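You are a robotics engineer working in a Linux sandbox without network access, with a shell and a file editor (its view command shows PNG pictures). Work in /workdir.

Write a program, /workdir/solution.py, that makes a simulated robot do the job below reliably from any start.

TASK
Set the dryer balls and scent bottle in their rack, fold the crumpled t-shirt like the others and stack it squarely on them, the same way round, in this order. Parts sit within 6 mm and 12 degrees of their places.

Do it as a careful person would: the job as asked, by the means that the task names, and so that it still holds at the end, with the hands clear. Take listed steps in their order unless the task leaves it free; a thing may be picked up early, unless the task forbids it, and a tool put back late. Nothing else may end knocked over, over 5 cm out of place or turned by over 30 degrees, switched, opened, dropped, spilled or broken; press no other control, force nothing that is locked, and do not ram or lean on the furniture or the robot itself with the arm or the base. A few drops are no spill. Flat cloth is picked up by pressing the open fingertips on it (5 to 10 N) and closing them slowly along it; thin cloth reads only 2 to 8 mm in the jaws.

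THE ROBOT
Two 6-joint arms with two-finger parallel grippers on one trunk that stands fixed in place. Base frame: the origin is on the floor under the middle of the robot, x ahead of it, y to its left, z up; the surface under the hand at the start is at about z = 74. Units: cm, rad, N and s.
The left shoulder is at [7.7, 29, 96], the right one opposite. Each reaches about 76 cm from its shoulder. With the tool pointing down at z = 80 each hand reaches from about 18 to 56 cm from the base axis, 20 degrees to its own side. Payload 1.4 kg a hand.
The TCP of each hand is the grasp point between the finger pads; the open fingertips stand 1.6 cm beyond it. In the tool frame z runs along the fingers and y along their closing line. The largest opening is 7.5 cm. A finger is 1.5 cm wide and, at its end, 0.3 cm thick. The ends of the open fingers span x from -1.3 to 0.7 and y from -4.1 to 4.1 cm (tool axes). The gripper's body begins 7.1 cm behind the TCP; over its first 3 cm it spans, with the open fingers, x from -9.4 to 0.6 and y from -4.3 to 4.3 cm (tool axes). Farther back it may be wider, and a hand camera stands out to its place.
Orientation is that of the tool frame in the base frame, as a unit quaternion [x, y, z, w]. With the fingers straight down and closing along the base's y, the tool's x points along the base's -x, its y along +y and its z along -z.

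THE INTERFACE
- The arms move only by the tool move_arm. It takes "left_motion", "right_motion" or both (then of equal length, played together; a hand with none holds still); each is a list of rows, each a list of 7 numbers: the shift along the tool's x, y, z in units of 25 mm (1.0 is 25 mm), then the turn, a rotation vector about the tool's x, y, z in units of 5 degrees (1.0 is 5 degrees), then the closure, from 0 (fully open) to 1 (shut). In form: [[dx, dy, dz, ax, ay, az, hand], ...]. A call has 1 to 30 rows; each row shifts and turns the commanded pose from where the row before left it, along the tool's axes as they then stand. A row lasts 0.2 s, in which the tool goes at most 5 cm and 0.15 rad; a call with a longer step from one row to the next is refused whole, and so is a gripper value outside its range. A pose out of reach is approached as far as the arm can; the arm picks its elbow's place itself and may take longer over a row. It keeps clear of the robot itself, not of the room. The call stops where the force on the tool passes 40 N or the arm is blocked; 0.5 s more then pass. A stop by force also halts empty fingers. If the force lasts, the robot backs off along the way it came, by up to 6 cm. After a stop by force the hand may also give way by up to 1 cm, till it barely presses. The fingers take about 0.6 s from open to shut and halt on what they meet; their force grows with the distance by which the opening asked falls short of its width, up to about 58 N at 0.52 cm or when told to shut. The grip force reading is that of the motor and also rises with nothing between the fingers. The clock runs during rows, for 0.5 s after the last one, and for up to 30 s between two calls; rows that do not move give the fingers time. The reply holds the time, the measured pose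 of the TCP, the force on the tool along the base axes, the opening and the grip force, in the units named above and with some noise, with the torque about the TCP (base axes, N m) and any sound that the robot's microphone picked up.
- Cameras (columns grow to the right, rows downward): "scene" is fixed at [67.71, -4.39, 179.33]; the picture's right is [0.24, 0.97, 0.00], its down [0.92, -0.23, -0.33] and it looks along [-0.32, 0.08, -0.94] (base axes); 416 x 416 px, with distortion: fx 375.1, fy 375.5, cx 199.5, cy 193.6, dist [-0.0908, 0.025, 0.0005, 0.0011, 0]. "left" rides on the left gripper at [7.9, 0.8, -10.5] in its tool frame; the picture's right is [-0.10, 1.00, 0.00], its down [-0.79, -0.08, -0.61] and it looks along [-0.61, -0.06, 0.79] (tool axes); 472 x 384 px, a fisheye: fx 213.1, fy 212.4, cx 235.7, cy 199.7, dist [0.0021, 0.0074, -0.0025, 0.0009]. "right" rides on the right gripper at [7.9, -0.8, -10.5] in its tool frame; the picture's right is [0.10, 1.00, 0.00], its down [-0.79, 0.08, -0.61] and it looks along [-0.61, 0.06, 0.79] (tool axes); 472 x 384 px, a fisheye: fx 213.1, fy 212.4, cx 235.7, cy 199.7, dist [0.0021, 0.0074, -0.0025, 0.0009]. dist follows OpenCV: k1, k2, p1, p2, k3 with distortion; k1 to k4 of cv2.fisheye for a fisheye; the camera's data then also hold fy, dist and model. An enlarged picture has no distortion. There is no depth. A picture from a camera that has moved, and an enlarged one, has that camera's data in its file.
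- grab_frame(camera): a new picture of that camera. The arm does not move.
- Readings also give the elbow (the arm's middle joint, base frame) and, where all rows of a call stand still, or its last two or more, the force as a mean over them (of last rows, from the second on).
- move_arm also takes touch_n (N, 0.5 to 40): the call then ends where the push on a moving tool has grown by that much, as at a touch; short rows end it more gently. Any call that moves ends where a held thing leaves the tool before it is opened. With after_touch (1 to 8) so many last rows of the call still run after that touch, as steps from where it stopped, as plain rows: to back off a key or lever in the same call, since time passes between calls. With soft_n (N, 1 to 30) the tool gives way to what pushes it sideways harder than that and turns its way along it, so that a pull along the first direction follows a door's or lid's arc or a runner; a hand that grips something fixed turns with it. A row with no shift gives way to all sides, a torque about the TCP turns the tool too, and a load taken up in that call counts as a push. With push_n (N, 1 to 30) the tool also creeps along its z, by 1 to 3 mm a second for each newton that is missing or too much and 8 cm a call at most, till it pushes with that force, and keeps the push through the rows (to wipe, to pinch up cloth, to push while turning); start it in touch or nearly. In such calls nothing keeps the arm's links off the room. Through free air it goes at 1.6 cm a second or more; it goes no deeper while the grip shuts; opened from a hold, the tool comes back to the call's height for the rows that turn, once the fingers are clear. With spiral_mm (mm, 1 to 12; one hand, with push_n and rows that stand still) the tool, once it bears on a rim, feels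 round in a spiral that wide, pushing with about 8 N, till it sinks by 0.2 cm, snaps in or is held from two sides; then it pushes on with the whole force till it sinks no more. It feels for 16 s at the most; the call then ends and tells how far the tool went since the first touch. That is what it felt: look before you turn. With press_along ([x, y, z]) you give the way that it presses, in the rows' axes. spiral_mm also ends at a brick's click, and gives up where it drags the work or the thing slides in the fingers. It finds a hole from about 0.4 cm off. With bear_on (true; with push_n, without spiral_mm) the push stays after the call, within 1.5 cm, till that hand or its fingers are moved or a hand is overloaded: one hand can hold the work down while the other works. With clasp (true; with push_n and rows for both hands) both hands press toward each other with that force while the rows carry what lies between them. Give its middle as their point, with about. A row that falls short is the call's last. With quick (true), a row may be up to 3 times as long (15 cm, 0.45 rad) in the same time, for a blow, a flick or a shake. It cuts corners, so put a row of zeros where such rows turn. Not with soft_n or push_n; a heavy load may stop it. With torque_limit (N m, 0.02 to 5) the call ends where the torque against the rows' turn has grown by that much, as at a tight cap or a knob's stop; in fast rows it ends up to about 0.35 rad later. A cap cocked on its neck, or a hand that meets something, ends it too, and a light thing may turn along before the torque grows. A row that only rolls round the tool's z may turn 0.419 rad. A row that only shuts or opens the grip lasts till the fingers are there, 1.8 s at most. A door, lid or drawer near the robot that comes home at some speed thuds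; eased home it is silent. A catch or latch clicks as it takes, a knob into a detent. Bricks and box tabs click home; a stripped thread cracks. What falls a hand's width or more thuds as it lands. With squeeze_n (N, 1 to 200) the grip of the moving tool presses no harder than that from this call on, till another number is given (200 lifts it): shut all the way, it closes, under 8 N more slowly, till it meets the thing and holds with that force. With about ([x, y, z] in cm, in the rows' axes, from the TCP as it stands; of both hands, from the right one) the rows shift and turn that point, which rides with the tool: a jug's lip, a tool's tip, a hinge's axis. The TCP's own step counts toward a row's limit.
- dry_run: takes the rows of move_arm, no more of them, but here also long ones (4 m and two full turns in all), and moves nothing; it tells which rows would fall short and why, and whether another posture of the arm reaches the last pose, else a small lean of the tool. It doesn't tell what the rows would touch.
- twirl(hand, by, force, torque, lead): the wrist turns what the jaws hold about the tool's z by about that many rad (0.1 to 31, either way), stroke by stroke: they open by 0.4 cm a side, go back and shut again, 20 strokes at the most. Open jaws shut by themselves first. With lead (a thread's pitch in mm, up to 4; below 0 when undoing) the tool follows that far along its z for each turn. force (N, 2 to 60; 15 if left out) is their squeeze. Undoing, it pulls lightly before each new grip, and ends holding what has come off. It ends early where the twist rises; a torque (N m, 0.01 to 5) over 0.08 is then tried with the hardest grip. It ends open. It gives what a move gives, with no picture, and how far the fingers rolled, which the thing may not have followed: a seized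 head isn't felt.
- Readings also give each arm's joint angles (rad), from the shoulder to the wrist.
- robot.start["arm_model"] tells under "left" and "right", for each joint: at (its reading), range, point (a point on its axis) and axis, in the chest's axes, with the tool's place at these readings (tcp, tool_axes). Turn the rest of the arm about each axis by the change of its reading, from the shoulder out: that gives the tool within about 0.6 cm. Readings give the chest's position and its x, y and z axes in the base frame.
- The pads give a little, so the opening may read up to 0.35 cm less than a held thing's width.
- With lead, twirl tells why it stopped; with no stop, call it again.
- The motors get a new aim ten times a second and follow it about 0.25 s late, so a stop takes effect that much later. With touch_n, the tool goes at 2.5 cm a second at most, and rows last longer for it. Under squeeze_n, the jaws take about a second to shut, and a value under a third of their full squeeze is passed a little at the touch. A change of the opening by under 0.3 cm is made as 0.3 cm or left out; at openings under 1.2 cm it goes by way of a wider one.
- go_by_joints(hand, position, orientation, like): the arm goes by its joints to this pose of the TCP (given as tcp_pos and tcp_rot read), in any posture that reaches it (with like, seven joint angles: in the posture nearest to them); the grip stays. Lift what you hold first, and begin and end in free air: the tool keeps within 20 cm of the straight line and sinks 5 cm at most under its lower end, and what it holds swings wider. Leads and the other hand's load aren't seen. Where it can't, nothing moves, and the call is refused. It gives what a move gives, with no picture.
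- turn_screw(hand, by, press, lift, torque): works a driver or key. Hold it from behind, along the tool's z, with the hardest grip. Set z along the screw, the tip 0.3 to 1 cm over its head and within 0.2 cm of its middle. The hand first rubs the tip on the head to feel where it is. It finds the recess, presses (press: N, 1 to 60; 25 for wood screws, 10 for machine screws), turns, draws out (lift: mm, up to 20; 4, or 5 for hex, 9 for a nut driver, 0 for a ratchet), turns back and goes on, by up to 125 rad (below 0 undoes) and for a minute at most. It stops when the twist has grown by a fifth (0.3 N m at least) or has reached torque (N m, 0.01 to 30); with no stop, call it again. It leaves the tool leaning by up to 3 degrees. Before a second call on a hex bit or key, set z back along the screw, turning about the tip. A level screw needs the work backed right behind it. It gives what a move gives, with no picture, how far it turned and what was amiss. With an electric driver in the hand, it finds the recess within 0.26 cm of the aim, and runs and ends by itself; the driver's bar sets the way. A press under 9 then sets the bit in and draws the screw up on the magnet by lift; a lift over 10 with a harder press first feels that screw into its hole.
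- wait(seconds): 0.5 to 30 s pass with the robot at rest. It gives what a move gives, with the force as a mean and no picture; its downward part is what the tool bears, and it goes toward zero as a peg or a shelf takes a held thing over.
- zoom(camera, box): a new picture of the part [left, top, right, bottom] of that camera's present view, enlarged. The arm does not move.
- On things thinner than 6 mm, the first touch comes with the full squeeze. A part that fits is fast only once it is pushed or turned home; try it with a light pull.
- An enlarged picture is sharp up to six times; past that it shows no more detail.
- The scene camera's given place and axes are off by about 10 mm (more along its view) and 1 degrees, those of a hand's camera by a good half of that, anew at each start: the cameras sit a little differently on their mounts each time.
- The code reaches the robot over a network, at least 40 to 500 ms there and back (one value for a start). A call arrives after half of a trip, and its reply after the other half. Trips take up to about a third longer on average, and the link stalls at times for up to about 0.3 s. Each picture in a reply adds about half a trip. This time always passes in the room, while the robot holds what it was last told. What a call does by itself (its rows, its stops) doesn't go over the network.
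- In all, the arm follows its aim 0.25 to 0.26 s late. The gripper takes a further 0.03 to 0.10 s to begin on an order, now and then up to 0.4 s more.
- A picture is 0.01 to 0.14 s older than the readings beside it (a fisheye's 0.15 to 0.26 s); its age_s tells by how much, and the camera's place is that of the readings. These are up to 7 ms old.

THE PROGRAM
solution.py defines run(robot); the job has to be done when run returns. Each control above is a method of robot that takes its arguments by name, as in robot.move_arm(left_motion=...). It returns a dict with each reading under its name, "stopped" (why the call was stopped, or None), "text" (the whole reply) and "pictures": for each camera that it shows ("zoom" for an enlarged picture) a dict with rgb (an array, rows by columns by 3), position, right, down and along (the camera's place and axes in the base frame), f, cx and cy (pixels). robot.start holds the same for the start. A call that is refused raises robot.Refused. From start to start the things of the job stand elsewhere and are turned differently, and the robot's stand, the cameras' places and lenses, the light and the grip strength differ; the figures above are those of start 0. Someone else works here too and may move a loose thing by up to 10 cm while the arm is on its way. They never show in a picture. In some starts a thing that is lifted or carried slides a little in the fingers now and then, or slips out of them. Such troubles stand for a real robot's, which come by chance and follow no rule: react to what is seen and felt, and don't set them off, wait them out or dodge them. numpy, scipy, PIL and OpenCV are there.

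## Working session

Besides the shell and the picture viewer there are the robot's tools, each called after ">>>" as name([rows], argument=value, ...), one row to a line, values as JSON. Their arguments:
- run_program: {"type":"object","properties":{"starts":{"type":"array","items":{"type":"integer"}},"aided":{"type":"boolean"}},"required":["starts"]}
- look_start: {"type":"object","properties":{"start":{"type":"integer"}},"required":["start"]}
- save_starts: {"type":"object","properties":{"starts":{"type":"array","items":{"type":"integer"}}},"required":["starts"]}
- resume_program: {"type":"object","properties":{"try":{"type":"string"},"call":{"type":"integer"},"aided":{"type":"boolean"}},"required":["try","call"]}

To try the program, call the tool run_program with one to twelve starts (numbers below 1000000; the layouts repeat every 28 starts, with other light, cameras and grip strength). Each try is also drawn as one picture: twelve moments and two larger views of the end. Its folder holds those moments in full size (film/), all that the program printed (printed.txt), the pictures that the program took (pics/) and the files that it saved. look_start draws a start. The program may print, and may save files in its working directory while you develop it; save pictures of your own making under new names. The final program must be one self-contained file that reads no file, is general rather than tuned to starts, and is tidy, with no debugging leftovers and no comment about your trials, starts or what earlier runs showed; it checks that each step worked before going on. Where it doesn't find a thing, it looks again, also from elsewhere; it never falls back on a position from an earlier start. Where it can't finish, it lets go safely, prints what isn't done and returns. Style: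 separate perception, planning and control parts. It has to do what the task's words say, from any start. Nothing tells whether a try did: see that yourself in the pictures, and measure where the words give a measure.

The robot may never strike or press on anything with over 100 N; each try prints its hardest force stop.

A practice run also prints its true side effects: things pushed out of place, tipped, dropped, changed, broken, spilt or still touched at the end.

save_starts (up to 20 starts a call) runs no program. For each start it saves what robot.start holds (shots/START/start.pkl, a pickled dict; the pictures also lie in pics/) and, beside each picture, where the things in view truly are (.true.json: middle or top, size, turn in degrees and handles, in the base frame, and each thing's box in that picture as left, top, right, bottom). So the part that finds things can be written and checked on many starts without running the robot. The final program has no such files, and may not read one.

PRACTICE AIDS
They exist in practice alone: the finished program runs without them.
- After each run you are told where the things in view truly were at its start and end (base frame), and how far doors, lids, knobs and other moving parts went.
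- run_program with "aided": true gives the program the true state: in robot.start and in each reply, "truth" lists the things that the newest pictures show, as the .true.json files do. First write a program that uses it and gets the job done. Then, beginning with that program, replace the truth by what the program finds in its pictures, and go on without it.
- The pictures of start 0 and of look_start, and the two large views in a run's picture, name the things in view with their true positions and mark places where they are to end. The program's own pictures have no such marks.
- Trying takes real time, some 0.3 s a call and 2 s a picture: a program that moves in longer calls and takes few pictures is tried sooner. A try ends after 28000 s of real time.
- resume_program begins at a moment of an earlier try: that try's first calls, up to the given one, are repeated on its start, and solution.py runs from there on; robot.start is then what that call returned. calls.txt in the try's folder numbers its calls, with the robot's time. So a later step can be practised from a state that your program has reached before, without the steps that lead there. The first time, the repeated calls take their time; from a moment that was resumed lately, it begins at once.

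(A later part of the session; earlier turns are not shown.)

```bash
cd /workdir; cat src/e_plan_cloth.py src/f_control.py
```

```text
PINCH_TILTS = (0, 12, -12, 24, -24, 31, -31, 38, -38, 44)
PLANNED_EASINGS = easings(range(-20, 101, 4), (0, 12, 24), (0.0,))
NEEDED_EASINGS = easings(range(-20, 101, 4), (0, 12, 24, 36), (0.0, 1.5, -1.5, 3.0, -3.0, 5.0))
DIP = 5.0
HANG_Z = 116.0
HOIST = ((84.0, 0.1, 0.03), (94.0, 0.45, 0.15), (104.0, 0.8, 0.3), (113.0, 1.0, 0.45), (HANG_Z, 1.0, 0.6), (HANG_Z, 1.0, 1.0))
LAY_AWAY = ((-35.0, 110.5, 0), (-20.0, 88.5, 0), (-8.0, 79.7, 0), (0.0, 77.8, 0))
LAY_TOWARD = ((43.5, 112.0, 0), (34.5, 100.0, 0), (24.0, 90.0, 20), (11.5, 80.0, 25), (3.0, 75.5, 25))
SHAKE_WIDTH, SHOULDER_GRIP, NECK_GRIP = 35.0, 11.5, 7.3
CORNER_GRIP = np.array([-9.2, -7.4])
TRAIL = 16.0

Pinch = namedtuple("Pinch", "score spot pose yaw tilt")
Waypoint = namedtuple("Waypoint", "point turn lean")


def fingertip(rot):
    """The point between the fingertips (tool axes) that meets the table first."""
    return FINGERTIP - (np.clip(5 * rot[2, 0], -1.0, 1.0), 0.0, 0.0)


def pinch_options(hand, spot, outward, slack, obstacles, dip=DIP):
    """The ways for a hand to pinch cloth at a spot, closing along the direction outward, give or take slack.

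    The outer finger dips, so that it gets under the cloth's edge."""
    out, options = at(unit(bearing(hand, spot)), 0.0), []
    for side, turn, tilt in itertools.product((-90, 90), range(-slack, slack + 1, 10), PINCH_TILTS):
        yaw = outward + side + turn
        rot = attitude(yaw, tilt * unit(yaw) - dip * unit(outward + turn))
        pose = Pose(spot - rot @ fingertip(rot), rot)
        if all(reachable(hand, shifted(pose, shift)) for shift in (0.7 * out - 2 * UP, 4 * UP - out, 4 * UP)):
            room = min(clearance(pose, 4.0, obstacles), 1.0)
            ease = 0.012 * abs(tilt) + 0.0006 * turn ** 2 + 0.001 * abs(wrap(yaw - bearing(hand, spot)))
            options += [Pinch(room - ease, spot, pose, yaw, tilt)] * int(room > -1.0)
    return options


def follow(hand, pinch, waypoints, ways=PLANNED_EASINGS):
    """The poses that lead the pinched cloth through the waypoints, or None, and the mean strain of their easing.

    A waypoint without a lean keeps the tilt of the pinch."""
    found = []
    for point, turn, lean in waypoints:
        yaw = pinch.yaw + turn
        poses = eased(hand, point, yaw, pinch.tilt * unit(yaw) if lean is None else lean, fingertip(pinch.pose.rot), ways)
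        found.append(next(((strain, pose) for strain, pose in poses
                           if reachable(hand, pose, 0.05) and clearance(pose, 0.0, np.zeros((0, 4))) > 0.5), None))
        if found[-1] is None:
            return None, math.inf
    return list(map(last, found)), np.mean(list(map(first, found)))


def carries(hand, options, waypoints):
    """Scores, pinches and paths for the best of a hand's pinches with which it can follow its waypoints."""
    found = []
    for pinch in sorted(options, key=first, reverse=True)[:70]:
        poses, strain = follow(hand, pinch, waypoints)
        if poses:
            found.append((pinch.score - 0.01 * strain, pinch, [pinch.pose] + poses))
    return found


def plan_carries(options, waypoints, count=6):
    """The best choices of a pinch for each hand, as scores, pinches and paths. Two arms had better keep apart."""
    hands = list(options)
    found = [carries(hand, options[hand], waypoints[hand]) for hand in hands] if all(options.values()) else [[]]
    if not all(found):
        return []
    scores = sum(np.ix_(*(list(map(first, choices)) for choices in found)))
    if len(hands) == 2:
        a, b = (np.array([[np.column_stack(arm_balls(hand, pose)) for pose in path] for _, _, path in choices])
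                for hand, choices in zip(hands, found))
        gaps = np.array([(length(one[:, :, None, :3] - b[:, :, None, :, :3]) - one[:, :, None, 3] - b[:, :, None, :, 3])
                         .min(axis=(1, 2, 3)) for one in a])
        scores = scores + 0.4 * np.minimum(gaps, 3.0) + 0.1 * np.minimum(gaps, 5.0)
    best = zip(*np.unravel_index(np.argsort(-scores, axis=None)[:3 * count:3], scores.shape))
    return [(scores[index], *({hand: choices[k][part] for hand, choices, k in zip(hands, found, index)} for part in (1, 2)))
            for index in best]


def bar_frame(spots):
    """The frame between two pinched spots, with the left hand's on its left, and their distance."""
    way = (spots["left"] - spots["right"])[:2]
    return Frame((spots["left"] + spots["right"]) / 2, angle_of(way) - 90), length(way)


def bar_waypoints(stations, width, heading):
    """Both hands' waypoints for stations of frame, height and lean, from pinches made with the bar at this heading."""
    return {hand: [Waypoint(at(frame.world((0.0, side * width / 2)), z), wrap(frame.heading - heading), lean * unit(frame.heading))
                   for frame, z, lean in stations] for hand, side in SIDE.items()}


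def hoist_stations(start, goal, lay):
    """Stations that lift the bar from its start to where a lay into the goal frame begins."""
    way, turn = goal.world((lay[0][0], 0.0)) - start.origin, wrap(goal.heading - start.heading)
    return [(Frame(start.origin + moved * way, start.heading + turned * turn), z, 0) for z, turned, moved in HOIST]


def lay_stations(goal, lay):
    return [(Frame(goal.world((ahead, 0.0)), goal.heading), z, lean) for ahead, z, lean in lay]


def flap_waypoints(start, end, lift, drop):
    """An arc that turns a flap over and ends by drop above the cloth."""
    lift = min(lift, 0.42 * length(end - start))
    return [Waypoint(at(start + (end - start) * (1 - math.cos(math.pi * share)) / 2,
                        TABLE_Z + 0.6 + lift * math.sin(math.pi * share) + drop * share), 0.0, None)
            for share in (0.2, 0.4, 0.6, 0.8, 1.0)]


def neck_waypoints(frame, stations):
    """Both hands' waypoints at the neck, for stations of distance along the shirt, height and share of the wrist's turn."""
    return {hand: [Waypoint(at(frame.world((ahead, side * (NECK_GRIP - 0.9))), z), 10.0 * side * share, None)
                   for ahead, z, share in stations] for hand, side in SIDE.items()}


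def half_fold_stations(end):
    """The arc that carries the raised neck over the fold, down to so far along the shirt."""
    arc = [(end - 20.5 + 20.0 * math.sin(angle), 75.5 + 18.0 * math.cos(angle), 0.3 + 0.55 * math.sin(angle))
           for angle in np.radians([10, 30, 55, 75])]
    return arc + [(end, 76.0, 1.0)]


def drag_waypoints(package, pile, swing):
    """A way that draws a folded shirt by its corner onto the pile, swinging out by so much beyond its place.

    The hand turns as the shirt trails behind it."""
    x, y = CORNER_GRIP
    way = ((x + 0.5 * swing, 24.0, 77.5), (x + 0.7 * swing, 16.0, 83.0), (x + swing, 7.0, 88.0), (x + swing, y + 3.0, 89.0),
           (x + 0.8 * swing, y, 88.5), (x + 0.3 * swing, y, 84.5), (x, y, 80.0))
    points = [at(package.world(CORNER_GRIP), TABLE_Z + 2.0)]
    points += [at(pile.world(point[:2]), point[2]) for point in way[int(pile.local(points[0])[1] < 27.0):]]
    start = trail = package.heading + angle_of(CORNER_GRIP)
    waypoints = [Waypoint(points[0], 0.0, np.zeros(2))]
        count = int(length(b - a) / 9.0) + 1
        for share in np.arange(1, count + 1) / count:
            for _ in range(10):
                trail += math.degrees(math.sin(math.radians(angle_of(b - a) - trail)) * length((b - a)[:2]) / (10 * count * TRAIL))
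            waypoints.append(Waypoint(a + share * (b - a), trail - start, np.zeros(2)))
    return waypoints


def square_drag(package, pile):
    """The way onto the pile at whose end the shirt lies square with it."""
    ways = [drag_waypoints(package, pile, swing) for swing in np.arange(6.0, 20.0, 0.5)]
    log('   swing', 6 + .5 * np.argmin([abs(wrap(package.heading + way[-1].turn - pile.heading)) for way in ways]))  #D
    return min(ways, key=lambda way: abs(wrap(package.heading + way[-1].turn - pile.heading)))


class Site:
    """Chooses where on the table the shirt is laid: clear of the rack and the pile, in reach and in view."""

    def __init__(self, table, rack, pile, camera):
        self.table, self.rack, self.pile, self.camera = table, rack, pile, camera
        self.for_shaking, self.for_folding = self._for_shaking(), self._for_folding()

    def _best(self, x_range, margins):
        grid = np.moveaxis(np.mgrid[x_range[0]:x_range[1]:1.5, -48:20:1.5, -30:61:5], 0, -1).reshape(-1, 3)
        c, s = (wave(np.radians(grid[:, 2:])) for wave in (np.cos, np.sin))

        def world(points):
            x, y = np.reshape(points, (-1, 2)).T
            return grid[:, None, :2] + np.stack([c * x - s * y, s * x + c * y], axis=-1)

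        terms = np.array([term.min(axis=1) for term in margins(world)])
        scores = -1.5 * np.log(np.exp(-np.maximum(terms, -40) / 1.5).sum(axis=0)) - 0.015 * np.abs(grid[:, 2] - 5)
        frames = []
        for index in np.argsort(-scores)[:600]:
            if len(frames) < 5 and all(length((grid[index] - (*f.origin, f.heading)) * (1, 1, 0.3)) > 3.0 for f in frames):
                if not frames: log('   site', grid[index], terms[:, index])  #D
                frames.append(Frame(grid[index, :2], grid[index, 2]))
        return frames

    def _room(self, points):
        return np.minimum(self.rack.distance(points, RACK_SIZE), self.pile.distance(points, PILE_SIZE)) - 1.0

    def _in_view(self, points):
        pixels = self.camera.pixels(at(points, TABLE_Z))
        return 0.3 * np.minimum(pixels, self.camera.lit.shape[::-1] - pixels).min(axis=-1) + 3.0

    def _for_shaking(self):
        """Frames in which a lay away from the robot may end."""
        cover = np.array([(x, y) for x in (-28, -19, -10, 0) for y in (-1, -0.5, 0, 0.5, 1)]) * (1, 21)
        cover[:5, 1] *= 0.55

        def margins(world):
            yield self._room(world(cover))
            yield self._in_view(world(cover))
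            yield world([(-29, -8), (-29, 8)])[..., 0] - max(self.table.near + 1.0, 24.0)
            yield self.table.far - world(cover[-5:])[..., 0]
            for hand, side in SIDE.items():
                yield 67.5 - stretch(hand, world((0.0, side * SHAKE_WIDTH / 2)))
                yield world((LAY_AWAY[0][0], side * SHAKE_WIDTH / 2))[..., 0] - 25.0
        return self._best((46, 75), margins)

    def _for_folding(self):
        """Frames for the flat shirt."""
        cover = np.vstack([spaced(SHIRT_OUTLINE, 4.0)[0], list(itertools.product((12, 22, 32), (-8, 0, 8)))])

        def either(points):
            return np.minimum(stretch("left", points), stretch("right", points))

        def margins(world):
            yield self._room(world(cover))
            yield self._in_view(world(cover[::2]))
            yield world([(2.0, -NECK_GRIP), (2.0, NECK_GRIP)])[..., 0] - max(self.table.near + 1.5, 25.5)
            yield self.table.far - world(cover[::2])[..., 0]
            yield 66.0 - either(world([(39.5, -14.3), (39.5, 14.3), (15.0, -22.0), (15.0, 22.0)]))
            for hand, side in SIDE.items():
                yield 73.0 - stretch(hand, world((LAY_TOWARD[0][0], side * SHOULDER_GRIP)))
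                yield 66.0 - stretch(hand, world([(30.0, side * NECK_GRIP), (2.0, side * NECK_GRIP)]))
        return self._best((20, 42), margins)


# ----------------------------------------------------------------------------------------------
# Control
# ----------------------------------------------------------------------------------------------

FULL_OPENING = 7.5


class Arms:
    """Moves the hands. The rows of move_arm are relative, so it keeps track of the commanded poses."""

    def __init__(self, robot):
        self.robot, self.reading = robot, robot.start
        self.aim = {hand: self.pose(hand) for hand in SIDE}
        self.closure = {hand: 0.0 for hand in SIDE}
        self.unsure = set(SIDE)

    def pose(self, hand):
        return Pose(np.array(self.reading[hand + "_tcp_pos"]), Rotation.from_quat(self.reading[hand + "_tcp_rot"]).as_matrix())

    def opening(self, hand):
        return self.reading[hand + "_opening"]

    def load(self, hand):
        """The upward push on the hand, in N."""
        return self.reading[hand + "_ft_force"][2]

    def lag(self, hand):
        """How far the hand stays above its commanded height."""
        return self.pose(hand).pos[2] - self.aim[hand].pos[2]

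    def _motions(self, rows):
        return {hand + "_motion": [[*map(float, row), self.closure[hand]] for row in rows[hand]] for hand in rows}

    def keep_apart(self, paths, margin):
        """Whether the robot lets the two hands follow these paths together, even if each strays by margin toward the other."""
        routes = [route(hand, self.aim[hand], paths[hand][0]) + paths[hand][1:] for hand in SIDE]
        tracks = zip(*(drawn_together(left, right, margin) for left, right in zip(*routes)))
        rows = {hand: rows_between([self.aim[hand], *track]) for hand, track in zip(SIDE, tracks)}
        reply = self.robot.dry_run(**self._motions(rows))
        if "other arm" in reply["text"]: log('   dry', '%.1f' % min(map(arm_gap, *routes)), reply["text"][:100])  #D
        return "other arm" not in reply["text"]

    def _send(self, rows, **options):
        self.reading = self.robot.move_arm(**self._motions(rows), **options)
        if self.reading["stopped"]:
            log('   !! STOP', self.reading["stopped"], {h: self.pose(h).pos for h in rows})  #D
            self.aim.update({hand: self.pose(hand) for hand in rows})
            self.unsure.update(rows)

    def _short_row(self):
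        """The number of the row that fell short of its pose in the last call, or None."""
        notes = [value for name, value in self.reading.items() if "out of reach" in name]
        if notes: log('   !! SHORT', {k: v for k, v in self.reading.items() if "out of reach" in k}, {h: self.pose(h).pos for h in SIDE})  #D
        return min((int(number) for note in notes for number in re.findall(r"\d+", note)[:1]), default=None)

    def move(self, paths, step=4.5):
        """Leads the hands along their paths, in step with each other. A stiff joint may block an arm; it then starts anew."""
        tracks, hitches = weave(self.aim, paths, step), 0
        while min(map(len, tracks.values())) > 1:
            parts = {hand: track[:31] for hand, track in tracks.items()}
            self._send({hand: rows_between(part) for hand, part in parts.items()})
            stop = self.reading["stopped"]
            if stop and ("blocked" not in stop or hitches == 2):
                raise Trouble("the arm was " + stop.split(";")[0])
            if stop:
                if all(length(self.aim[hand].pos - paths[hand][-1].pos) < 1.5 for hand in paths):
                    return
                row, hitches = int(re.findall(r"\d+", stop)[0]), hitches + 1
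                tracks = weave(self.aim, {hand: track[row:] for hand, track in tracks.items()}, step)
                continue
            short = self._short_row()
            self.aim.update({hand: part[min(short or 30, len(part) - 1)] for hand, part in parts.items()})
            if short:
                self.unsure.update(parts)
                raise Trouble("the arm fell short of a pose")
            tracks = {hand: track[30:] for hand, track in tracks.items()}

    def shift(self, shifts, step=3.0):
        self.move({hand: [shifted(self.aim[hand], shift)] for hand, shift in shifts.items()}, step)

    def travel(self, goals, height=SAFE_Z):
        self.move({hand: route(hand, self.aim[hand], goal, height) for hand, goal in goals.items()})

    def settle(self, places, tolerance=0.3, tries=3, axes=(1, 1, 1)):
        """Moves the command on till the soft arms have truly brought their TCPs to the places."""
        for _ in range(tries):
            errors = {hand: (place - self.pose(hand).pos) * axes for hand, place in places.items()}
            errors = {hand: error for hand, error in errors.items() if length(error) > tolerance}
            if errors:
                self.shift({hand: error * min(1.0, 4.0 / length(error)) for hand, error in errors.items()})

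    def press(self, hands, height):
        """Lowers the hands, which have just come down to about this height over the table, till they bear on it.

        A far arm is softer, so it takes longer steps, and its hand would slide outward."""
        stretches = {hand: stretch(hand, self.aim[hand].pos) for hand in hands}
        inward = {hand: np.interp(far, (45.0, 66.0), (0.0, -0.8)) * unit(bearing(hand, self.aim[hand].pos))
                  for hand, far in stretches.items()}
        self.shift({hand: at(shift, -height - 0.3) for hand, shift in inward.items()}, 1.2)
        steps = {hand: np.interp(far, (40.0, 54.0), (0.7, 1.1)) for hand, far in stretches.items()}
        for n in range(5):
            before = {hand: self.pose(hand).pos[2] for hand in steps}
            self.shift({hand: -step * UP for hand, step in steps.items()}, 1.2)
            steps = {hand: step for hand, step in steps.items() if before[hand] - self.pose(hand).pos[2] > 0.4 * step}
            if not steps:
                break
        log('   press', n, {h: 'lag %.1f F %.0f' % (self.lag(h), self.load(h)) for h in hands})  #D

    def plan_opening(self, hands, opening):
        """Has the fingers go to this opening with the next move."""
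        self.closure.update({hand: round(1 - opening / FULL_OPENING, 3) for hand in hands})

    def set_opening(self, hands, opening, **options):
        self.plan_opening(hands, opening)
        self._send({hand: np.zeros((1, 6)) for hand in hands}, **options)

    def shut(self, hands, force):
        self.set_opening(hands, 0.0, squeeze_n=force)

    def park(self, hands=tuple(SIDE)):
        """Takes the hands out of the way and out of the scene camera's view: together, or else one after the other."""
        for group in (hands, *([hand] for hand in hands)):
            away = {hand: park_pose(hand) for hand in group if length(self.aim[hand].pos - park_pose(hand).pos) > 0.5}
            try:
                if away:
                    self.travel(away)
            except Trouble as trouble:
                print(f"Clearing the table: {trouble}.")
        for hand in self.unsure & set(hands):
            pose = park_pose(hand)
            self.reading = self.robot.go_by_joints(hand=hand, position=pose.pos.tolist(),
                                                   orientation=Rotation.from_matrix(pose.rot).as_quat().tolist(),
                                                   like=list(self.reading[hand + "_joint angles"]))
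            self.aim[hand] = pose
            self.unsure.discard(hand)
```

```bash
cd /workdir; cat src/b_see_cloth.py src/c_eyes.py src/d_plan.py src/z_run.py
```

```text
def mirrored(half):
    """A symmetric line, from its half on the side of +y, which begins in the middle."""
    half = np.array(half, float)
    return np.vstack([half[:0:-1] * (1, -1), half])


def spaced(corners, step):
    """Points at even steps along the line through the corners, and the normals to their right."""
    run = np.append(0.0, np.cumsum(length(np.diff(corners, axis=0))))
    places = np.linspace(0.0, run[-1], int(run[-1] / step) + 1)
    points = np.column_stack([np.interp(places, run, values) for values in corners.T])
    ahead = np.gradient(points, axis=0)
    return points, ahead[:, ::-1] * (1, -1) / length(ahead)[:, None]


# The flat shirt's frame has its origin between the tips of the collar and heads toward the hem.
SHIRT_LENGTH, BODY_HALF = 42.5, 15.3
SHOULDER_LINE = mirrored([(1.3, 0.0), (0.9, 3.2), (0.0, 5.2), (1.1, 6.3), (2.3, 8.9), (4.6, 14.0)])
SHIRT_OUTLINE = mirrored([(0.0, 0.0), (0.0, 5.2), (4.6, 14.0), (13.0, 23.0), (19.0, 20.0), (19.0, 16.0), (42.5, 15.3), (42.5, 0.0)])

# A folded shirt's frame has its origin in the middle and heads toward the collar.
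FOLDED_OUTLINE = mirrored([(10.2, 0.0), (10.5, 3.0), (11.3, 5.0), (10.1, 6.1), (9.0, 9.0), (0.0, 9.2), (-10.0, 8.6),
                           (-10.7, 5.0), (-11.0, 0.0)])
DUCK = np.array([-4.1, 0.0])
DUCK_OUTLINE = np.array([(-5.1, 0.0) + 3.35 * unit(a) for a in range(50, 311, 20)] +
                        [(-0.9, -0.2) + 2.1 * unit(a) for a in range(-45, 101, 29)])
CLOTH_Z = TABLE_Z + 0.4


def cleaned(likeness):
    return ndimage.binary_opening(cv2.GaussianBlur(np.float32(likeness), (0, 0), 0.8) > 0.5, np.ones((3, 3)))


def cloth_mask(plan):
    return cleaned(np.maximum(plan.teal(), plan.yellow()))


def depth_map(plan, mask):
    """How deep each cell lies within the mask, or outside it; an unseen cell takes after the nearest seen one."""
    mask = mask[tuple(ndimage.distance_transform_edt(~plan.seen, return_distances=False, return_indices=True))]
    depth = np.where(mask, ndimage.distance_transform_edt(mask) - 0.5, 0.5 - ndimage.distance_transform_edt(~mask))
    return cv2.GaussianBlur(np.float32(depth * plan.step), (0, 0), 0.8)


class Silhouette:
    """A piece of cloth as seen from above."""

    def __init__(self, plan, mask):
        self.plan, self.mask, self.depths = plan, mask, depth_map(plan, mask)
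        self.centre, self.area = plan.xy[mask].mean(axis=0), mask.sum() * plan.step ** 2
        contour = max(cv2.findContours(np.uint8(mask), cv2.RETR_EXTERNAL, cv2.CHAIN_APPROX_NONE)[0], key=len)
        self.rim = plan.place(contour[::2, 0, ::-1])
        self.rim += self.depth(self.rim)[:, None] * self.outward(self.rim)
        self.whole = (plan.read(ndimage.binary_erosion(plan.seen, iterations=3), self.rim) < 0.5).sum() < 6
        self.face_up = (plan.yellow() * mask).sum() * plan.step ** 2 > 4.0

    def depth(self, xy):
        return self.plan.read(self.depths, xy)

    def outward(self, xy, reach=1.2):
        ring = np.array([unit(a) for a in range(0, 360, 30)])
        way = -self.depth(np.asarray(xy)[..., None, :] + reach * ring) @ ring
        return way / np.maximum(length(way), 1e-6)[..., None]

    def nearest(self, xy):
        return self.rim[length(self.rim - xy).argmin()]

    def corners(self):
        """The places where the rim juts out."""
        jut = 0.5 - self.plan.ring_mean(self.mask, 0.0, 3.0)[0]
        return np.array(self.plan.peaks(jut * (self.mask & (self.depths < self.plan.step)), 0.09, 4.0))

    def sides(self, frame, ahead):
        """Where the rim lies to the right and to the left of a frame's axis, so far along it."""
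        local = frame.local(self.rim)
        miss = np.abs(local[:, 0] - ahead)
        across = local[miss < max(0.7, miss.min() + 0.1), 1]
        return np.array([across.min(), across.max()])

    def end(self, frame, across):
        """How far the cloth reaches along a frame's axis, so far to the left of it."""
        return self.sides(Frame(frame.origin, frame.heading + 90), across)[0] * -1


def find_shirt(view, centre, half, pile):
    """The silhouette of the largest piece of cloth beside the pile, or None."""
    plan = Plan(view, centre, half, CLOTH_Z, 0.25)
    rays = at(plan.xy, CLOTH_Z) - view.position
    from_pile = np.min([pile.distance(view.position + rays * (z - view.position[2]) / rays[..., 2:], PILE_SIZE)
                        for z in (TABLE_Z, PILE_Z)], axis=0)
    for gap in (-99.0, 0.5, 1.5, 3.0):
        labels, count = ndimage.label(cloth_mask(plan) & plan.seen & (from_pile > gap))
        areas = np.bincount(labels[from_pile > 3.0], minlength=count + 1)[1:] * plan.step ** 2
        if count == 0 or areas.max() < 80.0:
            return None
        mask = ndimage.binary_fill_holes(labels == 1 + areas.argmax())
        if (mask & (from_pile < max(gap, -3.0) + 0.5)).sum() * plan.step ** 2 < 6.0:
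            break
    return Silhouette(plan, mask)


def snap_frame(shirt, frame, points):
    """The frame near a guess that brings a model's points onto the rim, and by how much they miss it."""
    def misses(change):
        return shirt.depth(Frame(frame.origin + change[:2], frame.heading + change[2]).world(points))

    fit = least_squares(misses, np.zeros(3), loss="soft_l1", f_scale=0.3, x_scale=(1, 1, 4), diff_step=None)
    return Frame(frame.origin + fit.x[:2], frame.heading + fit.x[2]), np.abs(fit.fun)


def find_collar(shirt, reach=14.0):
    """The shirt's frame, told by the collar and the shoulders as far as reach, and their mean misfit."""
    line = spaced(SHOULDER_LINE, 0.6)[0]
    line = line[np.abs(line[:, 1]) <= reach]
    weights = np.where(np.abs(line[:, 1]) < 7.0, 2.5, 1.0)
    chest = np.moveaxis(np.mgrid[6:13:3, -6:7:3], 0, -1).reshape(-1, 2)
    nape, guesses = SHOULDER_LINE[len(SHOULDER_LINE) // 2], []
    for heading in range(0, 360, 4):
        turned = Frame((0, 0), heading)
        misses = np.minimum(np.abs(shirt.depth(shirt.rim[:, None] + turned.world(line - nape))), 1.5)
        bare = (shirt.depth(shirt.rim[:, None] + turned.world(chest - nape)) < 0).mean(axis=1)
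        costs = np.average(misses, axis=1, weights=weights) + bare
        guesses.append((costs.min(), Frame(shirt.rim[costs.argmin()] - turned.world(nape), heading)))
    fits = [snap_frame(shirt, frame, line) for _, frame in sorted(guesses, key=first)[:6]]
    return min(((frame, np.average(np.minimum(misses, 1.5), weights=weights)) for frame, misses in fits), key=last)


def body_frame(shirt, collar):
    """The shirt's frame, its axis set through the middle of the body."""
    stations = np.arange(25.0, 38.0, 3.0)
    middles = [shirt.sides(collar, ahead).mean() for ahead in stations]
    slope, start = np.polyfit(np.append(stations, [0.0] * 3), np.append(middles, [0.0] * 3), 1)
    return Frame(collar.world((0.0, start)), collar.heading + math.degrees(math.atan(slope)))


def lies_flat(shirt, frame):
    """Whether the body lies spread out, with both corners of the hem."""
    hem = np.array([shirt.end(frame, across) for across in (-12.5, -6.0, 0.0, 6.0, 12.5)])
    sides = np.abs([shirt.sides(frame, ahead) for ahead in (25.0, 30.0, 35.0, hem.min() - 2.0)])
    log('   flat? hem', hem, 'sides', sides.ravel(), 'area %.0f' % shirt.area)  #D
    return np.abs(hem - SHIRT_LENGTH).max() < 3.0 and np.abs(sides - BODY_HALF).max() < 2.5


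def register(view, points, normals, pivot, spread, bulk=0.0):
    """Fits a rim of teal cloth to the picture, by a shift and a turn (rad) about the pivot of the given spread.

    Cloth that stands up by bulk may hide the rim on its far side. Gives where the pivot truly is, the turn
    as a matrix, and the share of the visible rim that fits."""
    level = points[:, 2].mean()
    plan = Plan(view, points[:, :2].mean(axis=0), np.ptp(points[:, :2], axis=0) / 2 + 9.0, level, 0.2)
    depths, clear = depth_map(plan, cleaned(plan.teal())), ndimage.binary_erosion(plan.seen, iterations=2)
    rays = points - view.position
    slopes = (rays[:, :2] * normals).sum(axis=1) / -rays[:, 2]
    doubt = 0.2 + 0.35 * np.abs(slopes) + bulk * np.maximum(slopes, 0.0) + 0.012 * length(points - pivot)

    def traces(change):
        rays = pivot + change[:3] + (points - pivot) @ turn_about(change[3:]).T - view.position
        return (view.position + rays * (level - view.position[2]) / np.minimum(rays[:, 2:], -0.5))[:, :2]

    def misses(change, seen):
        return np.append(plan.read(depths, traces(change * spread)) * seen / doubt, 1.5 * change)

    def cost(change):
        places = traces(change * spread)
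        miss = np.minimum(np.abs(plan.read(depths, places)) / (doubt + 0.4), 2.0)
        return np.where(plan.read(clear, places) > 0.5, miss, 0.8).mean() + 0.02 * change @ change

    change = min((np.array([x, y, 0, 0, 0, 0]) for x, y in itertools.product(np.linspace(-2.4, 2.4, 13), repeat=2)), key=cost)
    for softness in (2.0, 1.0, 1.0):
        seen = plan.read(clear, traces(change * spread)) > 0.5
        fit = least_squares(misses, change, args=(seen,), loss="cauchy", f_scale=softness, diff_step=None)
        change = fit.x
    share = (np.abs(fit.fun[:-6]) < 1.5)[seen].sum() / max(seen.sum(), 15)
    return pivot + (change * spread)[:3], turn_about((change * spread)[3:]), share


def find_duck(view, centre, half, z):
    """The frame of the folded shirt whose top lies at the height z, told by its print and its outline, and the match."""
    plan = Plan(view, centre, np.add(half, 14.0), z, 0.4)
    teal, yellow = (np.where(plan.seen, values, 0.5) for values in (plan.teal(), plan.yellow()))
    rim, outward = spaced(FOLDED_OUTLINE, 2.0)
    terms = ((teal, rim - 2.0 * outward, 1.0), (teal, rim + 3.5 * outward, -1.0), (yellow, [(-6.5, 0), (-4, 0), (-0.8, 0)], 0.5))
    ducks = plan.peaks(plan.ring_mean(yellow, 0.0, 2.0)[0] * plan.ring_mean(teal, 5.0, 6.0)[0] * plan.seen, 0.35, 8.0)[:4]
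    frames = [Frame(duck - Frame((0, 0), heading).world(DUCK + (back, 0)), heading)
              for duck in ducks for heading in range(0, 360, 4) for back in (-1.0, 0.5)]
    fits = [(frame, sum(weight * plan.read(values, frame.world(spots)).mean() for values, spots, weight in terms) / 1.5)
            for frame in frames]
    return max(fits, key=last, default=(None, 0.0))


def fit_pile(view, pile, spot, spread):
    """Where the view shows a spot on the pile's top, the turn that levels the view, and the match."""
    rim, outward = spaced(FOLDED_OUTLINE, 1.0)
    rim, outward = pile.world(rim), outward @ pile.axes
    faces_camera = ((view.position[:2] - rim) * outward).sum(axis=1) > 0
    duck = pile.world(DUCK_OUTLINE)
    points = np.vstack([at(rim, np.where(faces_camera, TABLE_Z + 0.6, PILE_Z - 0.6)), at(duck, PILE_Z)])
    inward = pile.world(DUCK) - duck
    return register(view, points, np.vstack([outward, 0.1 * inward]), at(pile.world(spot), PILE_Z), spread)


class Eyes:
    """Takes the pictures and corrects them for the cameras' errors."""

    def __init__(self, robot, arms):
        self.robot, self.arms = robot, arms
        self.offset = np.zeros(3)
        self.scene_camera = View(robot.start["pictures"]["scene"])
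        self.wood = {name: wood_tone(View(robot.start["pictures"][name])) for name in ("scene", *SIDE)}
        self.mount_errors = {hand: [mount_error(View(robot.start["pictures"][hand]), arms.pose(hand))] for hand in SIDE}

    def _arm_screens(self, hands):
        return [ball for hand in hands for ball in zip(*arm_balls(hand, self.arms.pose(hand)))]

    def _scene_view(self, picture):
        view = View(picture, self.wood["scene"])
        view.position += self.offset
        view.screens = self._arm_screens(SIDE)
        keep(view, self.wood['scene'])  #D
        return view

    def scene(self):
        return self._scene_view(self.robot.grab_frame(camera="scene")["pictures"]["scene"])

    def zoom(self, centre, half):
        """The scene camera's enlarged view of a round patch of the table."""
        rim = at(np.array([unit(a) for a in range(0, 360, 30)]) * half + centre[:2], TABLE_Z + 2) - self.offset
        pixels, most = self.scene_camera.pixels(rim), min(self.scene_camera.lit.shape) - 1
        side = int(min(np.ptp(pixels, axis=0).max(), most))
        left, top = np.clip((pixels.min(axis=0) + pixels.max(axis=0) - side) / 2, 0, most - side).astype(int).tolist()
        return self._scene_view(self.robot.zoom(camera="scene", box=[left, top, left + side, top + side])["pictures"]["zoom"])

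    def hand(self, hand):
        time.sleep(PICTURE_LAG)
        view = View(self.robot.grab_frame(camera=hand)["pictures"][hand], self.wood[hand])
        tool, opening = self.arms.pose(hand), self.arms.opening(hand)
        if opening > 7.4 and len(self.mount_errors[hand]) < 5:
            self.mount_errors[hand].append(mount_error(view, tool))
        view.position += tool.rot @ np.median(self.mount_errors[hand], axis=0)
        view.tool, view.opening, view.screens = tool, opening, self._arm_screens([OTHER[hand]])
        keep(view, self.wood[hand])  #D
        return view


# ----------------------------------------------------------------------------------------------
# Planning
# ----------------------------------------------------------------------------------------------

SAFE_Z = 87.5
EXTRA_LEANS = sorted(range(-56, 104, 2), key=abs)
TILTS = sorted(range(-40, 52, 4), key=abs)
BALL_HOLD = np.array([-0.3, 0.0, 0.3])
BOTTLE_HOLD, BOTTLE_WAIST, BOTTLE_SLANT = np.array([-0.3, 0.0, 0.0]), 4.0, 14
FINGER_POINTS = np.array([(-1.1, 1.4), (0.5, 1.4), (0.4, -0.5), (-2.6, -0.5), (0.4, -2.5), (-2.0, -2.5), (-4.5, -2.5),
                          (0.4, -5.0), (-3.2, -5.0), (-7.0, -5.0)])

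Grip = namedtuple("Grip", "score pose tilt")


def shifted(pose, shift):
    return Pose(pose.pos + shift, pose.rot)


def raised(pose, height):
    return shifted(pose, (0.0, 0.0, height))


def solve(hand, point, hold, margin=0.06):
    """The pose that brings the tool's point hold to a place, with as little lean as the arm needs, or None."""
    heading = bearing(hand, point)
    for extra in EXTRA_LEANS:
        rot = attitude(heading, extra * unit(heading))
        pose = Pose(point - rot @ hold, rot)
        if reachable(hand, pose, margin):
            return pose
    return None


def easings(leans, turns, dodges):
    """Ways to make a pose easier, the mildest first: strain, more lean outward, less roll, and a step ahead."""
    return sorted((abs(lean) + 1.5 * turn + 12.0 * abs(dodge), lean, turn, dodge)
                  for lean, turn, dodge in itertools.product(leans, turns, dodges))


def eased(hand, point, yaw, lean, hold, ways):
    """The strains and the poses that bring the tool's point hold to a place, eased in these ways."""
    heading = bearing(hand, point)
    out, rolled = unit(heading), math.copysign(1.0, wrap(yaw - heading))
    for strain, extra, turn, dodge in ways:
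        rot = attitude(yaw - rolled * turn, lean + extra * out)
        yield strain, Pose(point + (dodge, 0.0, 0.0) - rot @ hold, rot)


FINE_EASINGS = easings(EXTRA_LEANS, range(0, 25, 3), (0.0, 1.0, 2.5, 4.5))


def blend(hand, start, end, shares, polar=False, margin=0.03):
    """Poses between two poses, turning the way that the wrist can; with polar, on an arc round the arm's axis."""
    (yaw, lean), (end_yaw, end_lean) = yaw_and_lean(start.rot), yaw_and_lean(end.rot)
    heading, end_heading = bearing(hand, start.pos), bearing(hand, end.pos)
    turn = wrap(end_heading - heading) + wrap(end_yaw - end_heading) - wrap(yaw - heading)
    poses = []
    for share in shares:
        point = start.pos + share * (end.pos - start.pos)
        if polar:
            out = (1 - share) * stretch(hand, start.pos) + share * stretch(hand, end.pos)
            point[:2] = arm_base(hand) + out * unit(heading + share * wrap(end_heading - heading))
        ways = eased(hand, point, yaw + share * turn, lean + share * (end_lean - lean), np.zeros(3), FINE_EASINGS)
        poses.append(next((pose for _, pose in ways if reachable(hand, pose, margin)), None))
        if poses[-1] is None:
            raise Trouble(f"the {hand} arm cannot reach {np.round(point)}")
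    return poses


def rows_between(poses):
    """The shifts and turns of move_arm that lead through the poses."""
    return np.array([np.append((b.pos - a.pos) @ a.rot / 2.5, Rotation.from_matrix(a.rot.T @ b.rot).as_rotvec(degrees=True) / 5)
                     for a, b in zip(poses, poses[1:])])


def weave(starts, paths, step, margin=0.03):
    """For each hand its pose at every row; the hands pass the poses of their paths together."""
    tracks = {hand: [starts[hand]] for hand in paths}
    for ends in zip(*paths.values()):
        count = 1
        while True:
            shares = np.arange(1, count + 1) / count
            legs = {hand: blend(hand, tracks[hand][-1], end, shares, margin=margin) for hand, end in zip(paths, ends)}
            rows = np.vstack([rows_between(tracks[hand][-1:] + leg) for hand, leg in legs.items()])
            excess = max(length(rows[:, :3]).max() * 2.5 / step, length(rows[:, 3:]).max() * 5 / 8.2)
            if excess <= 1:
                break
            count = max(count + 1, int(count * min(excess, 2.0 if count > 1 else 60.0)))
            if count > 90 and margin > -0.02:
                return weave(starts, paths, step, margin - 0.03)
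            if count > 90:
                raise Trouble("no smooth way for the arm")
        for hand, leg in legs.items():
            tracks[hand] += leg
    return tracks


def route(hand, start, end, height=SAFE_Z):
    """A path that rises clear of the things on the table, swings round the arm's axis and comes down."""
    above_start, above_end = (raised(pose, max(0.0, height - pose.pos[2])) for pose in (start, end))
    return [above_start] + blend(hand, above_start, above_end, (0.25, 0.5, 0.75, 1.0), polar=True) + [end]


def park_pose(hand):
    return Pose(np.array([20.0, 57.0 * SIDE[hand], 96.0]), attitude(60.0 * SIDE[hand]))


def lookout(hand, point, distance=15.0):
    """A pose from which the hand's camera has a free view round a point."""
    for extra in range(0, 30, 3):
        pose = solve(hand, np.array(point), (3.0, 0.0, distance + extra), 0.1)
        if pose is not None and pose.pos[2] > SAFE_Z - 1:
            return pose
    out = unit(bearing(hand, point))
    return Pose(at(arm_base(hand) + 50 * out, 98.0), attitude(bearing(hand, point), 36 * out))


def posts(places, top, radius):
    """Upright obstacles with round tops, as rows of x, y, the height of the top's centre and the radius."""
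    places = np.reshape(places, (-1, 2))
    return np.column_stack([places, np.full(len(places), top - radius), np.full(len(places), radius)])


def clearance(pose, opening, obstacles):
    """The least gap between the hand and the obstacles or, but for the fingers, the table."""
    fingers = np.vstack([np.insert(FINGER_POINTS, 1, side * (opening / 2 + 0.25), axis=1) for side in (-1, 1)])
    body, body_radii = (values[1:] for values in hand_balls(pose))
    points = np.vstack([pose.pos + fingers @ pose.rot.T, body])
    radii = np.append(np.full(len(fingers), 0.3), body_radii + 0.5)
    gaps = np.hypot(length(points[:, None, :2] - obstacles[:, :2]), np.maximum(points[:, 2:] - obstacles[:, 2], 0))
    return min((gaps - radii[:, None] - obstacles[:, 3]).min(initial=9.0), (body[:, 2] - body_radii).min() - TABLE_Z)


def grip_poses(hand, point, hold, yaws, tilts, rise=7.0):
    """For each yaw, the pose with the first of these tilts about the closing line that the arm reaches with ease."""
    out = at(unit(bearing(hand, point)), 0.0)
    for yaw in yaws:
        for tilt in tilts:
            rot = attitude(yaw, tilt * unit(yaw))
            pose = Pose(point - rot @ hold, rot)
            if all(reachable(hand, shifted(pose, s)) for s in (out - (0, 0, 1), -out, (0, 0, rise))):
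                yield pose, yaw, tilt
                break


def best_grip(hand, point, hold, opening, obstacles, tilts=TILTS, failed=()):
    """The grip at a point that keeps best clear of the obstacles and of failed poses, with little tilt and roll, or None."""
    heading, grips = bearing(hand, point), []
    for pose, yaw, tilt in grip_poses(hand, point, hold, heading + np.arange(-100, 101, 10), tilts):
        alike = sum(length(pose.pos - other.pos) < 3.0 and np.trace(pose.rot.T @ other.rot) > 2.7 for other in failed)
        ease = -0.02 * abs(tilt) - 0.003 * abs(yaw - heading) - 0.6 * alike - 0.2 * max(0.0, 4.5 - body_gap(pose))
        grips.append(Grip(min(clearance(pose, opening, obstacles), 1.6) + ease, pose, tilt))
    return max(grips, key=first, default=None)


def bottle_grips(hand, source, target, obstacles, failed, slant=0):
    """The score and the grips that take the upright bottle from one foot point to another, with a slant there, or None."""
    pairs = []
    for tilt in TILTS:
        take = best_grip(hand, source + BOTTLE_WAIST * UP, BOTTLE_HOLD, 6.0, obstacles, [tilt], failed)
        put = take and best_grip(hand, target + BOTTLE_WAIST * UP, BOTTLE_HOLD, 4.0, obstacles, [tilt + slant], failed)
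        if put:
            pairs.append((min(take.score, put.score + 0.02 * slant), take, put))
    return max(pairs, key=first, default=None)


def relay_spots(table, obstacles):
    """Free places on the table that both hands reach, the best first."""
    spots = np.moveaxis(np.mgrid[max(table.near + 7, 30):56:2, -20:21:2], 0, -1).reshape(-1, 2)
    room = (length(spots[:, None] - obstacles[:, :2]) - obstacles[:, 3]).min(axis=1)
    cost = np.maximum(np.maximum(stretch("left", spots), stretch("right", spots)), 44) - 4 * np.minimum(room, 8)
    return spots[np.argsort(cost)][:40]


def run(robot):
    robot = spy(robot)  #D
    place = Workplace(robot)
    place.find_table_and_rack()
    undone = Racking(place).run()
    try:
        undone += Folding(place).run()
    except Trouble as trouble:
        undone.append(str(trouble))
    print("Not done: " + "; ".join(undone) if undone else "Done.")
```

```bash
cd /workdir; cat dev/spy.py dev/resume.sh dev/c.sh dev/r.sh dev/build.sh dev/mock.py dev/lib.py dev/m.py; ls; ls tries | tail -5; ls tries/$(ls tries | tail -1)
```

```text
import time, pickle
np.set_printoptions(precision=1, suppress=True, linewidth=200)
_LOG = open('log.txt', 'a'); _S = {'t': 0, 'truth': [], 'n': 0, 'T0': time.time()}
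def log(*a): print('%3d %5.1f' % (_S['n'], _S['t']), *a, file=_LOG, flush=True)
def tr(name, p):
    T = [np.array(t['centre']) for t in _S['truth'] if name in t['name']]
    return 'true-seen %s' % (min(T, key=lambda c: length(c - p)) - p) if T else ''
class spy:
    def __init__(s, robot): s.r = robot; s.start = robot.start; s.Refused = robot.Refused
    def __getattr__(s, n):
        def call(**k):
            r = getattr(s.r, n)(**k); _S['n'] += 1; _S['t'] = r.get('time_s', _S['t'])
            if r.get('pictures'): _S['truth'] = r.get('truth', [])
            return r
        return call
_print = print
def print(*a, **k):
    _print(*a, **k)
    if 'file' not in k: log('PRINT', *a)
def keep(view, wood):
    d = {k: v for k, v in vars(view).items() if k not in ('tone', 'lit')}
    if d['tool'] is not None: d['tool'] = tuple(d['tool'])
    pickle.dump((_S['n'], d, wood, _S['truth']), open('views.pkl', 'ab'))
def tb():
    R = [t for t in _S['truth'] if 'rack' in t['name']]; B = [t for t in _S['truth'] if 'bottle' in t['name']]
    if not R or not B: return ''
    c = np.array(B[0]['centre']); s = min((at(Frame(R[0]['centre'], R[0]['yaw'] + k).world(SOCKET), RACK_Z + 3.2) for k in (0, 180)), key=lambda p: length(p - c))
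    return 'TRUE middle-socket %s tilt %s' % (c - s, B[0]['tilt'])
def _shirt(): return next((t for t in _S['truth'] if 'lies_open' in t), None)
def _pile(): return max((t for t in _S['truth'] if 'folded' in t['name'] and 'lies_open' not in t), key=lambda t: t['centre'][2], default=None)
def ts():
    t = _shirt()
    return 'TRUE c %s open %.2f neck %s top %.1f wall %.0f' % (np.array(t['centre']), t['lies_open'], np.array(t['neck']), t['top_z'], time.time() - _S['T0']) if t else ''
def tp(F):
    t = _pile()
    return 'TRUE-seen %s %.1f' % (np.array(t['centre'][:2]) - F.origin, wrap(t['yaw'] + 90 - F.heading)) if t else ''
def te():
    t, p = _shirt(), _pile()
    if not t or not p: return ''
    F = Frame(p['centre'], p['yaw'] + 90)
    return 'ON PILE centre %s neck %s corners %s hem %s' % (F.local(t['centre']), F.local(t['neck']), F.local(t['corners']).ravel(), F.local(t['own_corners'][:2]).ravel())
def lit(x):
    if isinstance(x, Frame): return 'Frame(%r, %r)' % (x.origin.tolist(), x.heading)
    if isinstance(x, np.ndarray): return 'np.array(%r, %r).reshape(%r)' % (x.tolist(), x.dtype.name, x.shape)
    if isinstance(x, np.generic): return repr(x.item())
    if isinstance(x, dict): return '{%s}' % ', '.join('%r: %s' % (k, lit(v)) for k, v in x.items())
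    if hasattr(x, '_fields'): return '%s(%s)' % (type(x).__name__, ', '.join(map(lit, x)))
    if isinstance(x, list): return '[%s]' % ', '.join(map(lit, x))
    if isinstance(x, tuple): return '(%s,)' % ', '.join(map(lit, x)) if x else '()'
    return repr(x)
def mark(name, f):
    skip = ('robot', 'reading', 'arms', 'eyes', 'place', 'hands', 'site', 'scene_camera', 'chance')
    state = {k: {n: v for n, v in vars(o).items() if n not in skip} for k, o in dict(place=f.place, arms=f.arms, eyes=f.eyes, hands=f.hands, fold=f).items()}
    open('marks.txt', 'a').write('%s %d %s\n' % (name, _S['n'], lit(state)))
def restore(robot, n, state):
    _S['n'] = n; robot = spy(robot); place = Workplace.__new__(Workplace); arms = place.arms = Arms.__new__(Arms); eyes = place.eyes = Eyes.__new__(Eyes)
    arms.robot = eyes.robot = robot; eyes.arms = arms; arms.reading = robot.wait(seconds=.5); eyes.scene_camera = View(robot.grab_frame(camera='scene')['pictures']['scene'])
    f = Folding(place)
    for k, o in dict(place=place, arms=arms, eyes=eyes, hands=f.hands, fold=f).items(): vars(o).update(state[k])
    f.site = Site(place.table, place.rack, place.pile, eyes.scene())
    return f
_run = run
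def run(robot):
    try: _run(robot)
    except Exception as e:
        import traceback; t = traceback.extract_tb(e.__traceback__); print('CRASH', repr(e), [(f.name, f.lineno) for f in t[-4:]])
#!/bin/bash
# resume.sh 045/14 mark[:k] 'python lines using f' : builds solution.py to go on from a mark
d=/workdir/runs/${1/\//_start}; m=${2%%:*}; k=1; [[ $2 == *:* ]] && k=${2##*:}
line=$(grep "^$m " $d/marks.txt | sed -n ${k}p); n=$(echo "$line" | cut -d' ' -f2)
printf 'def run(robot):\n    f = restore(robot, %s, %s)\n    %s\n' "$n" "$(echo "$line" | cut -d' ' -f3-)" "$3" > /workdir/dev/x_resume.py
/workdir/dev/build.sh spy.py $4 x_resume.py; echo "try $(basename $d) call $n"
#!/bin/bash
# c.sh run/start [pattern to drop] : the cloth part of a log, short
sed -n '/ shirt \[/,$p' /workdir/runs/${1/\//_start}/log.txt | grep -vE "${2:-carried|site|sight|press|miss}" | sed -E 's/array\(//g; s/\]\),/]/g; s/ +/ /g; s/np.float64//g; s/ top [0-9.]+ wall [0-9]+//; s/'"'"'//g' | cut -c1-${3:-190}
#!/bin/bash
# r.sh run pattern: greps the logs of a run
for d in /workdir/runs/$1_start*; do echo "== ${d##*start}"; grep -E "$2" $d/log.txt | cut -c1-${3:-170}; done
#!/bin/bash
# build.sh [extra dev files]: concatenates the source parts into solution.py
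cd /workdir; cat src/*.py $(for f in "$@"; do echo dev/$f; done) > solution.py; python3 -m py_compile solution.py; date
# smoke test of the cloth part with ideal arms and replayed pictures
import sys,os; os.chdir('/tmp'); sys.path.insert(0,'/workdir/dev')
exec(open("/workdir/dev/lib.py").read())
exec(open('/workdir/dev/spy.py').read().replace("open('log.txt', 'a')","sys.stdout"))
mark=keep=lambda *a:None
RUN='048/0'; line=[l for l in open('/workdir/runs/048_start0/marks.txt') if l.startswith('spread')][0]; state=eval(line.split(' ',2)[2])
class Fake:
    Refused=ValueError
    def __init__(s): s.start=cam.load(0); s.p=dict(state['arms']['aim']); s.o={h:7.5 for h in SIDE}
    def r(s,**k):
        d=dict(stopped=None,time_s=0,text='every',pictures=s.start['pictures'])
        for h,(p,R) in s.p.items(): d.update({h+'_tcp_pos':[p[0],p[1],max(p[2],74-(R@FINGERTIP)[2])],h+'_tcp_rot':Rotation.from_matrix(R).as_quat(),h+'_opening':s.o[h],h+'_ft_force':[0,0,0],h+'_joint angles':[0]*7})
        return d
    def move_arm(s,**k):
        for h in SIDE:
            for row in k.get(h+'_motion',[]):
                assert length(row[:3])<=2 and length(row[3:6])*5<8.6 and len(k[h+'_motion'])<=30
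                p,R=s.p[h]; s.p[h]=Pose(p+R@np.array(row[:3])*2.5,R@turn_about(np.radians(5)*np.array(row[3:6]))); s.o[h]=max(.2,7.5*(1-row[6]))
        return s.r()
    def dry_run(s,**k): assert len(k['left_motion'])<=30; return s.r()
    wait=grab_frame=go_by_joints=r
f=restore(Fake(),0,{k:{n:v for n,v in d.items() if n!='shakes'} for k,d in state.items()})
seq=iter(eval(sys.argv[1]) if len(sys.argv)>1 else [159,187,203,203,218,232,244,257]+[280]*9)
def look():
    n=next(seq); print('LOOK',n); return find_shirt(getview(RUN,n),(48,-8),36,f.place.pile)
f.place.look_at_shirt=look; f.eyes.zoom=lambda *a:getview(RUN,270); f.eyes.hand=lambda h:getview(RUN,303 if f.arms.aim['right'].pos[2]<0 else 277)
f.hands.sight=lambda h,s,spot:spot; f.hands.miss=lambda *a:np.zeros(3); f.place.find_pile=lambda:None; f.place.look_at_pile=lambda *a:True
t=time.time(); _print(f.run(),time.time()-t)
import glob,numpy as np
np.set_printoptions(precision=2,suppress=True,linewidth=220)
for _f in sorted(glob.glob('/workdir/src/*.py')): exec(compile(open(_f).read(),_f,'exec'))
import cam,pickle,json,time
def show(plan,*marks,vals=None,s=1):
    L=np.stack([plan.light+plan.warm/3-plan.green/3,plan.light+plan.warm/3+plan.green*2/3,plan.light-plan.warm*2/3-plan.green/3],-1)+np.array([4.95,4.77,4.5])
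    im=np.clip(np.exp(L),0,255).astype(np.uint8) if vals is None else np.repeat(np.uint8(np.clip(vals,0,1)*255)[...,None],3,-1)
    im[~plan.seen]//=3; im=cv2.resize(im,None,fx=s,fy=s)
    for k,m in enumerate(marks):
        for q in np.reshape(m,(-1,2)):
            i,j=((q-plan.origin)/plan.step+.5)*s; cv2.circle(im,(int(j),int(i)),2,[(255,0,0),(0,0,255),(255,255,0),(255,0,255)][k%4],-1)
    return im[::-1,::-1].copy()
def handview(i,e,h):
    s=cam.load(i); tool=Pose(np.array(s[h+'_tcp_pos']),Rotation.from_quat(s[h+'_tcp_rot']).as_matrix())
    v=View(s['pictures'][h]); ME=mount_error(v,tool); W=wood_tone(v)
    tool=Pose(*e['pose'][h]); v=View(e['pic'],W); v.position=v.position+tool.rot@ME; v.tool=tool; v.opening=e['opening'][h]
    return v
def draw(v,rgb,*sets,s=2,box=None):
    im=cv2.resize((255*(rgb/255.)**.75).astype(np.uint8),None,fx=s,fy=s,interpolation=cv2.INTER_CUBIC)
    for k,P in enumerate(sets):
        for u in v.pixels(P).reshape(-1,2):
            if np.abs(u).max()<2000: cv2.circle(im,tuple(np.int32((u+.5)*s)),1,[(0,255,0),(255,0,0),(0,0,255)][k],-1)
    return im
log=lambda *a:None
def views(run):
    out={}; f=open('/workdir/runs/'+run.replace('/','_start')+'/views.pkl','rb')
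    while True:
        try: r=pickle.load(f); out[r[0]]=r
        except EOFError: return out
def getview(run,call):
    V=views(run); n,d,wood,truth=V[max(k for k in V if k<=call)]; p=cam.loadpic(cam.picfile(run,n)); v=View(p,wood); vars(v).update(d); v.rgb=p['rgb']; v.truth=truth
    if v.tool is not None: v.tool=Pose(*v.tool)
    return v
import sys,glob
from cam import *
# m.py run:pic ... [c=l,t,r,b] [s=scale] [n=cols]
o=dict(c='0,0,472,384',s='0.85',n='4'); ims=[]
for a in sys.argv[1:]:
    if '=' in a: o[a[0]]=a[2:]
for a in sys.argv[1:]:
    if '=' in a: continue
    r,ps=a.split(':'); r=r.replace('/','_start')
    for p in ps.split(','):
        f=picfile(r,int(p)); l,t,rr,b=map(int,o['c'].split(',')); im=cv2.imread(f)[...,::-1]
        im=im[t:b,l:rr] if im.shape[1]==472 else cv2.resize(im,(b-t,b-t),interpolation=cv2.INTER_AREA)
        s=float(o['s']); im=cv2.resize(im,None,fx=s,fy=s,interpolation=cv2.INTER_CUBIC if s>1 else cv2.INTER_AREA); im=(255*(im/255.)**.75).astype(np.uint8)
        cv2.putText(im,a.split(':')[0][-6:]+':'+p,(4,14),0,.45,(255,255,0)); ims.append(im)
save('a',grid(ims,min(int(o['n']),len(ims))))
__pycache__
dev
pics
runs
shots
solution.py
src
start0
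viewls: cannot access 'tries': No such file or directory
ls: cannot access 'tries': No such file or directory
ls: cannot access 'tries/': No such file or directory
```

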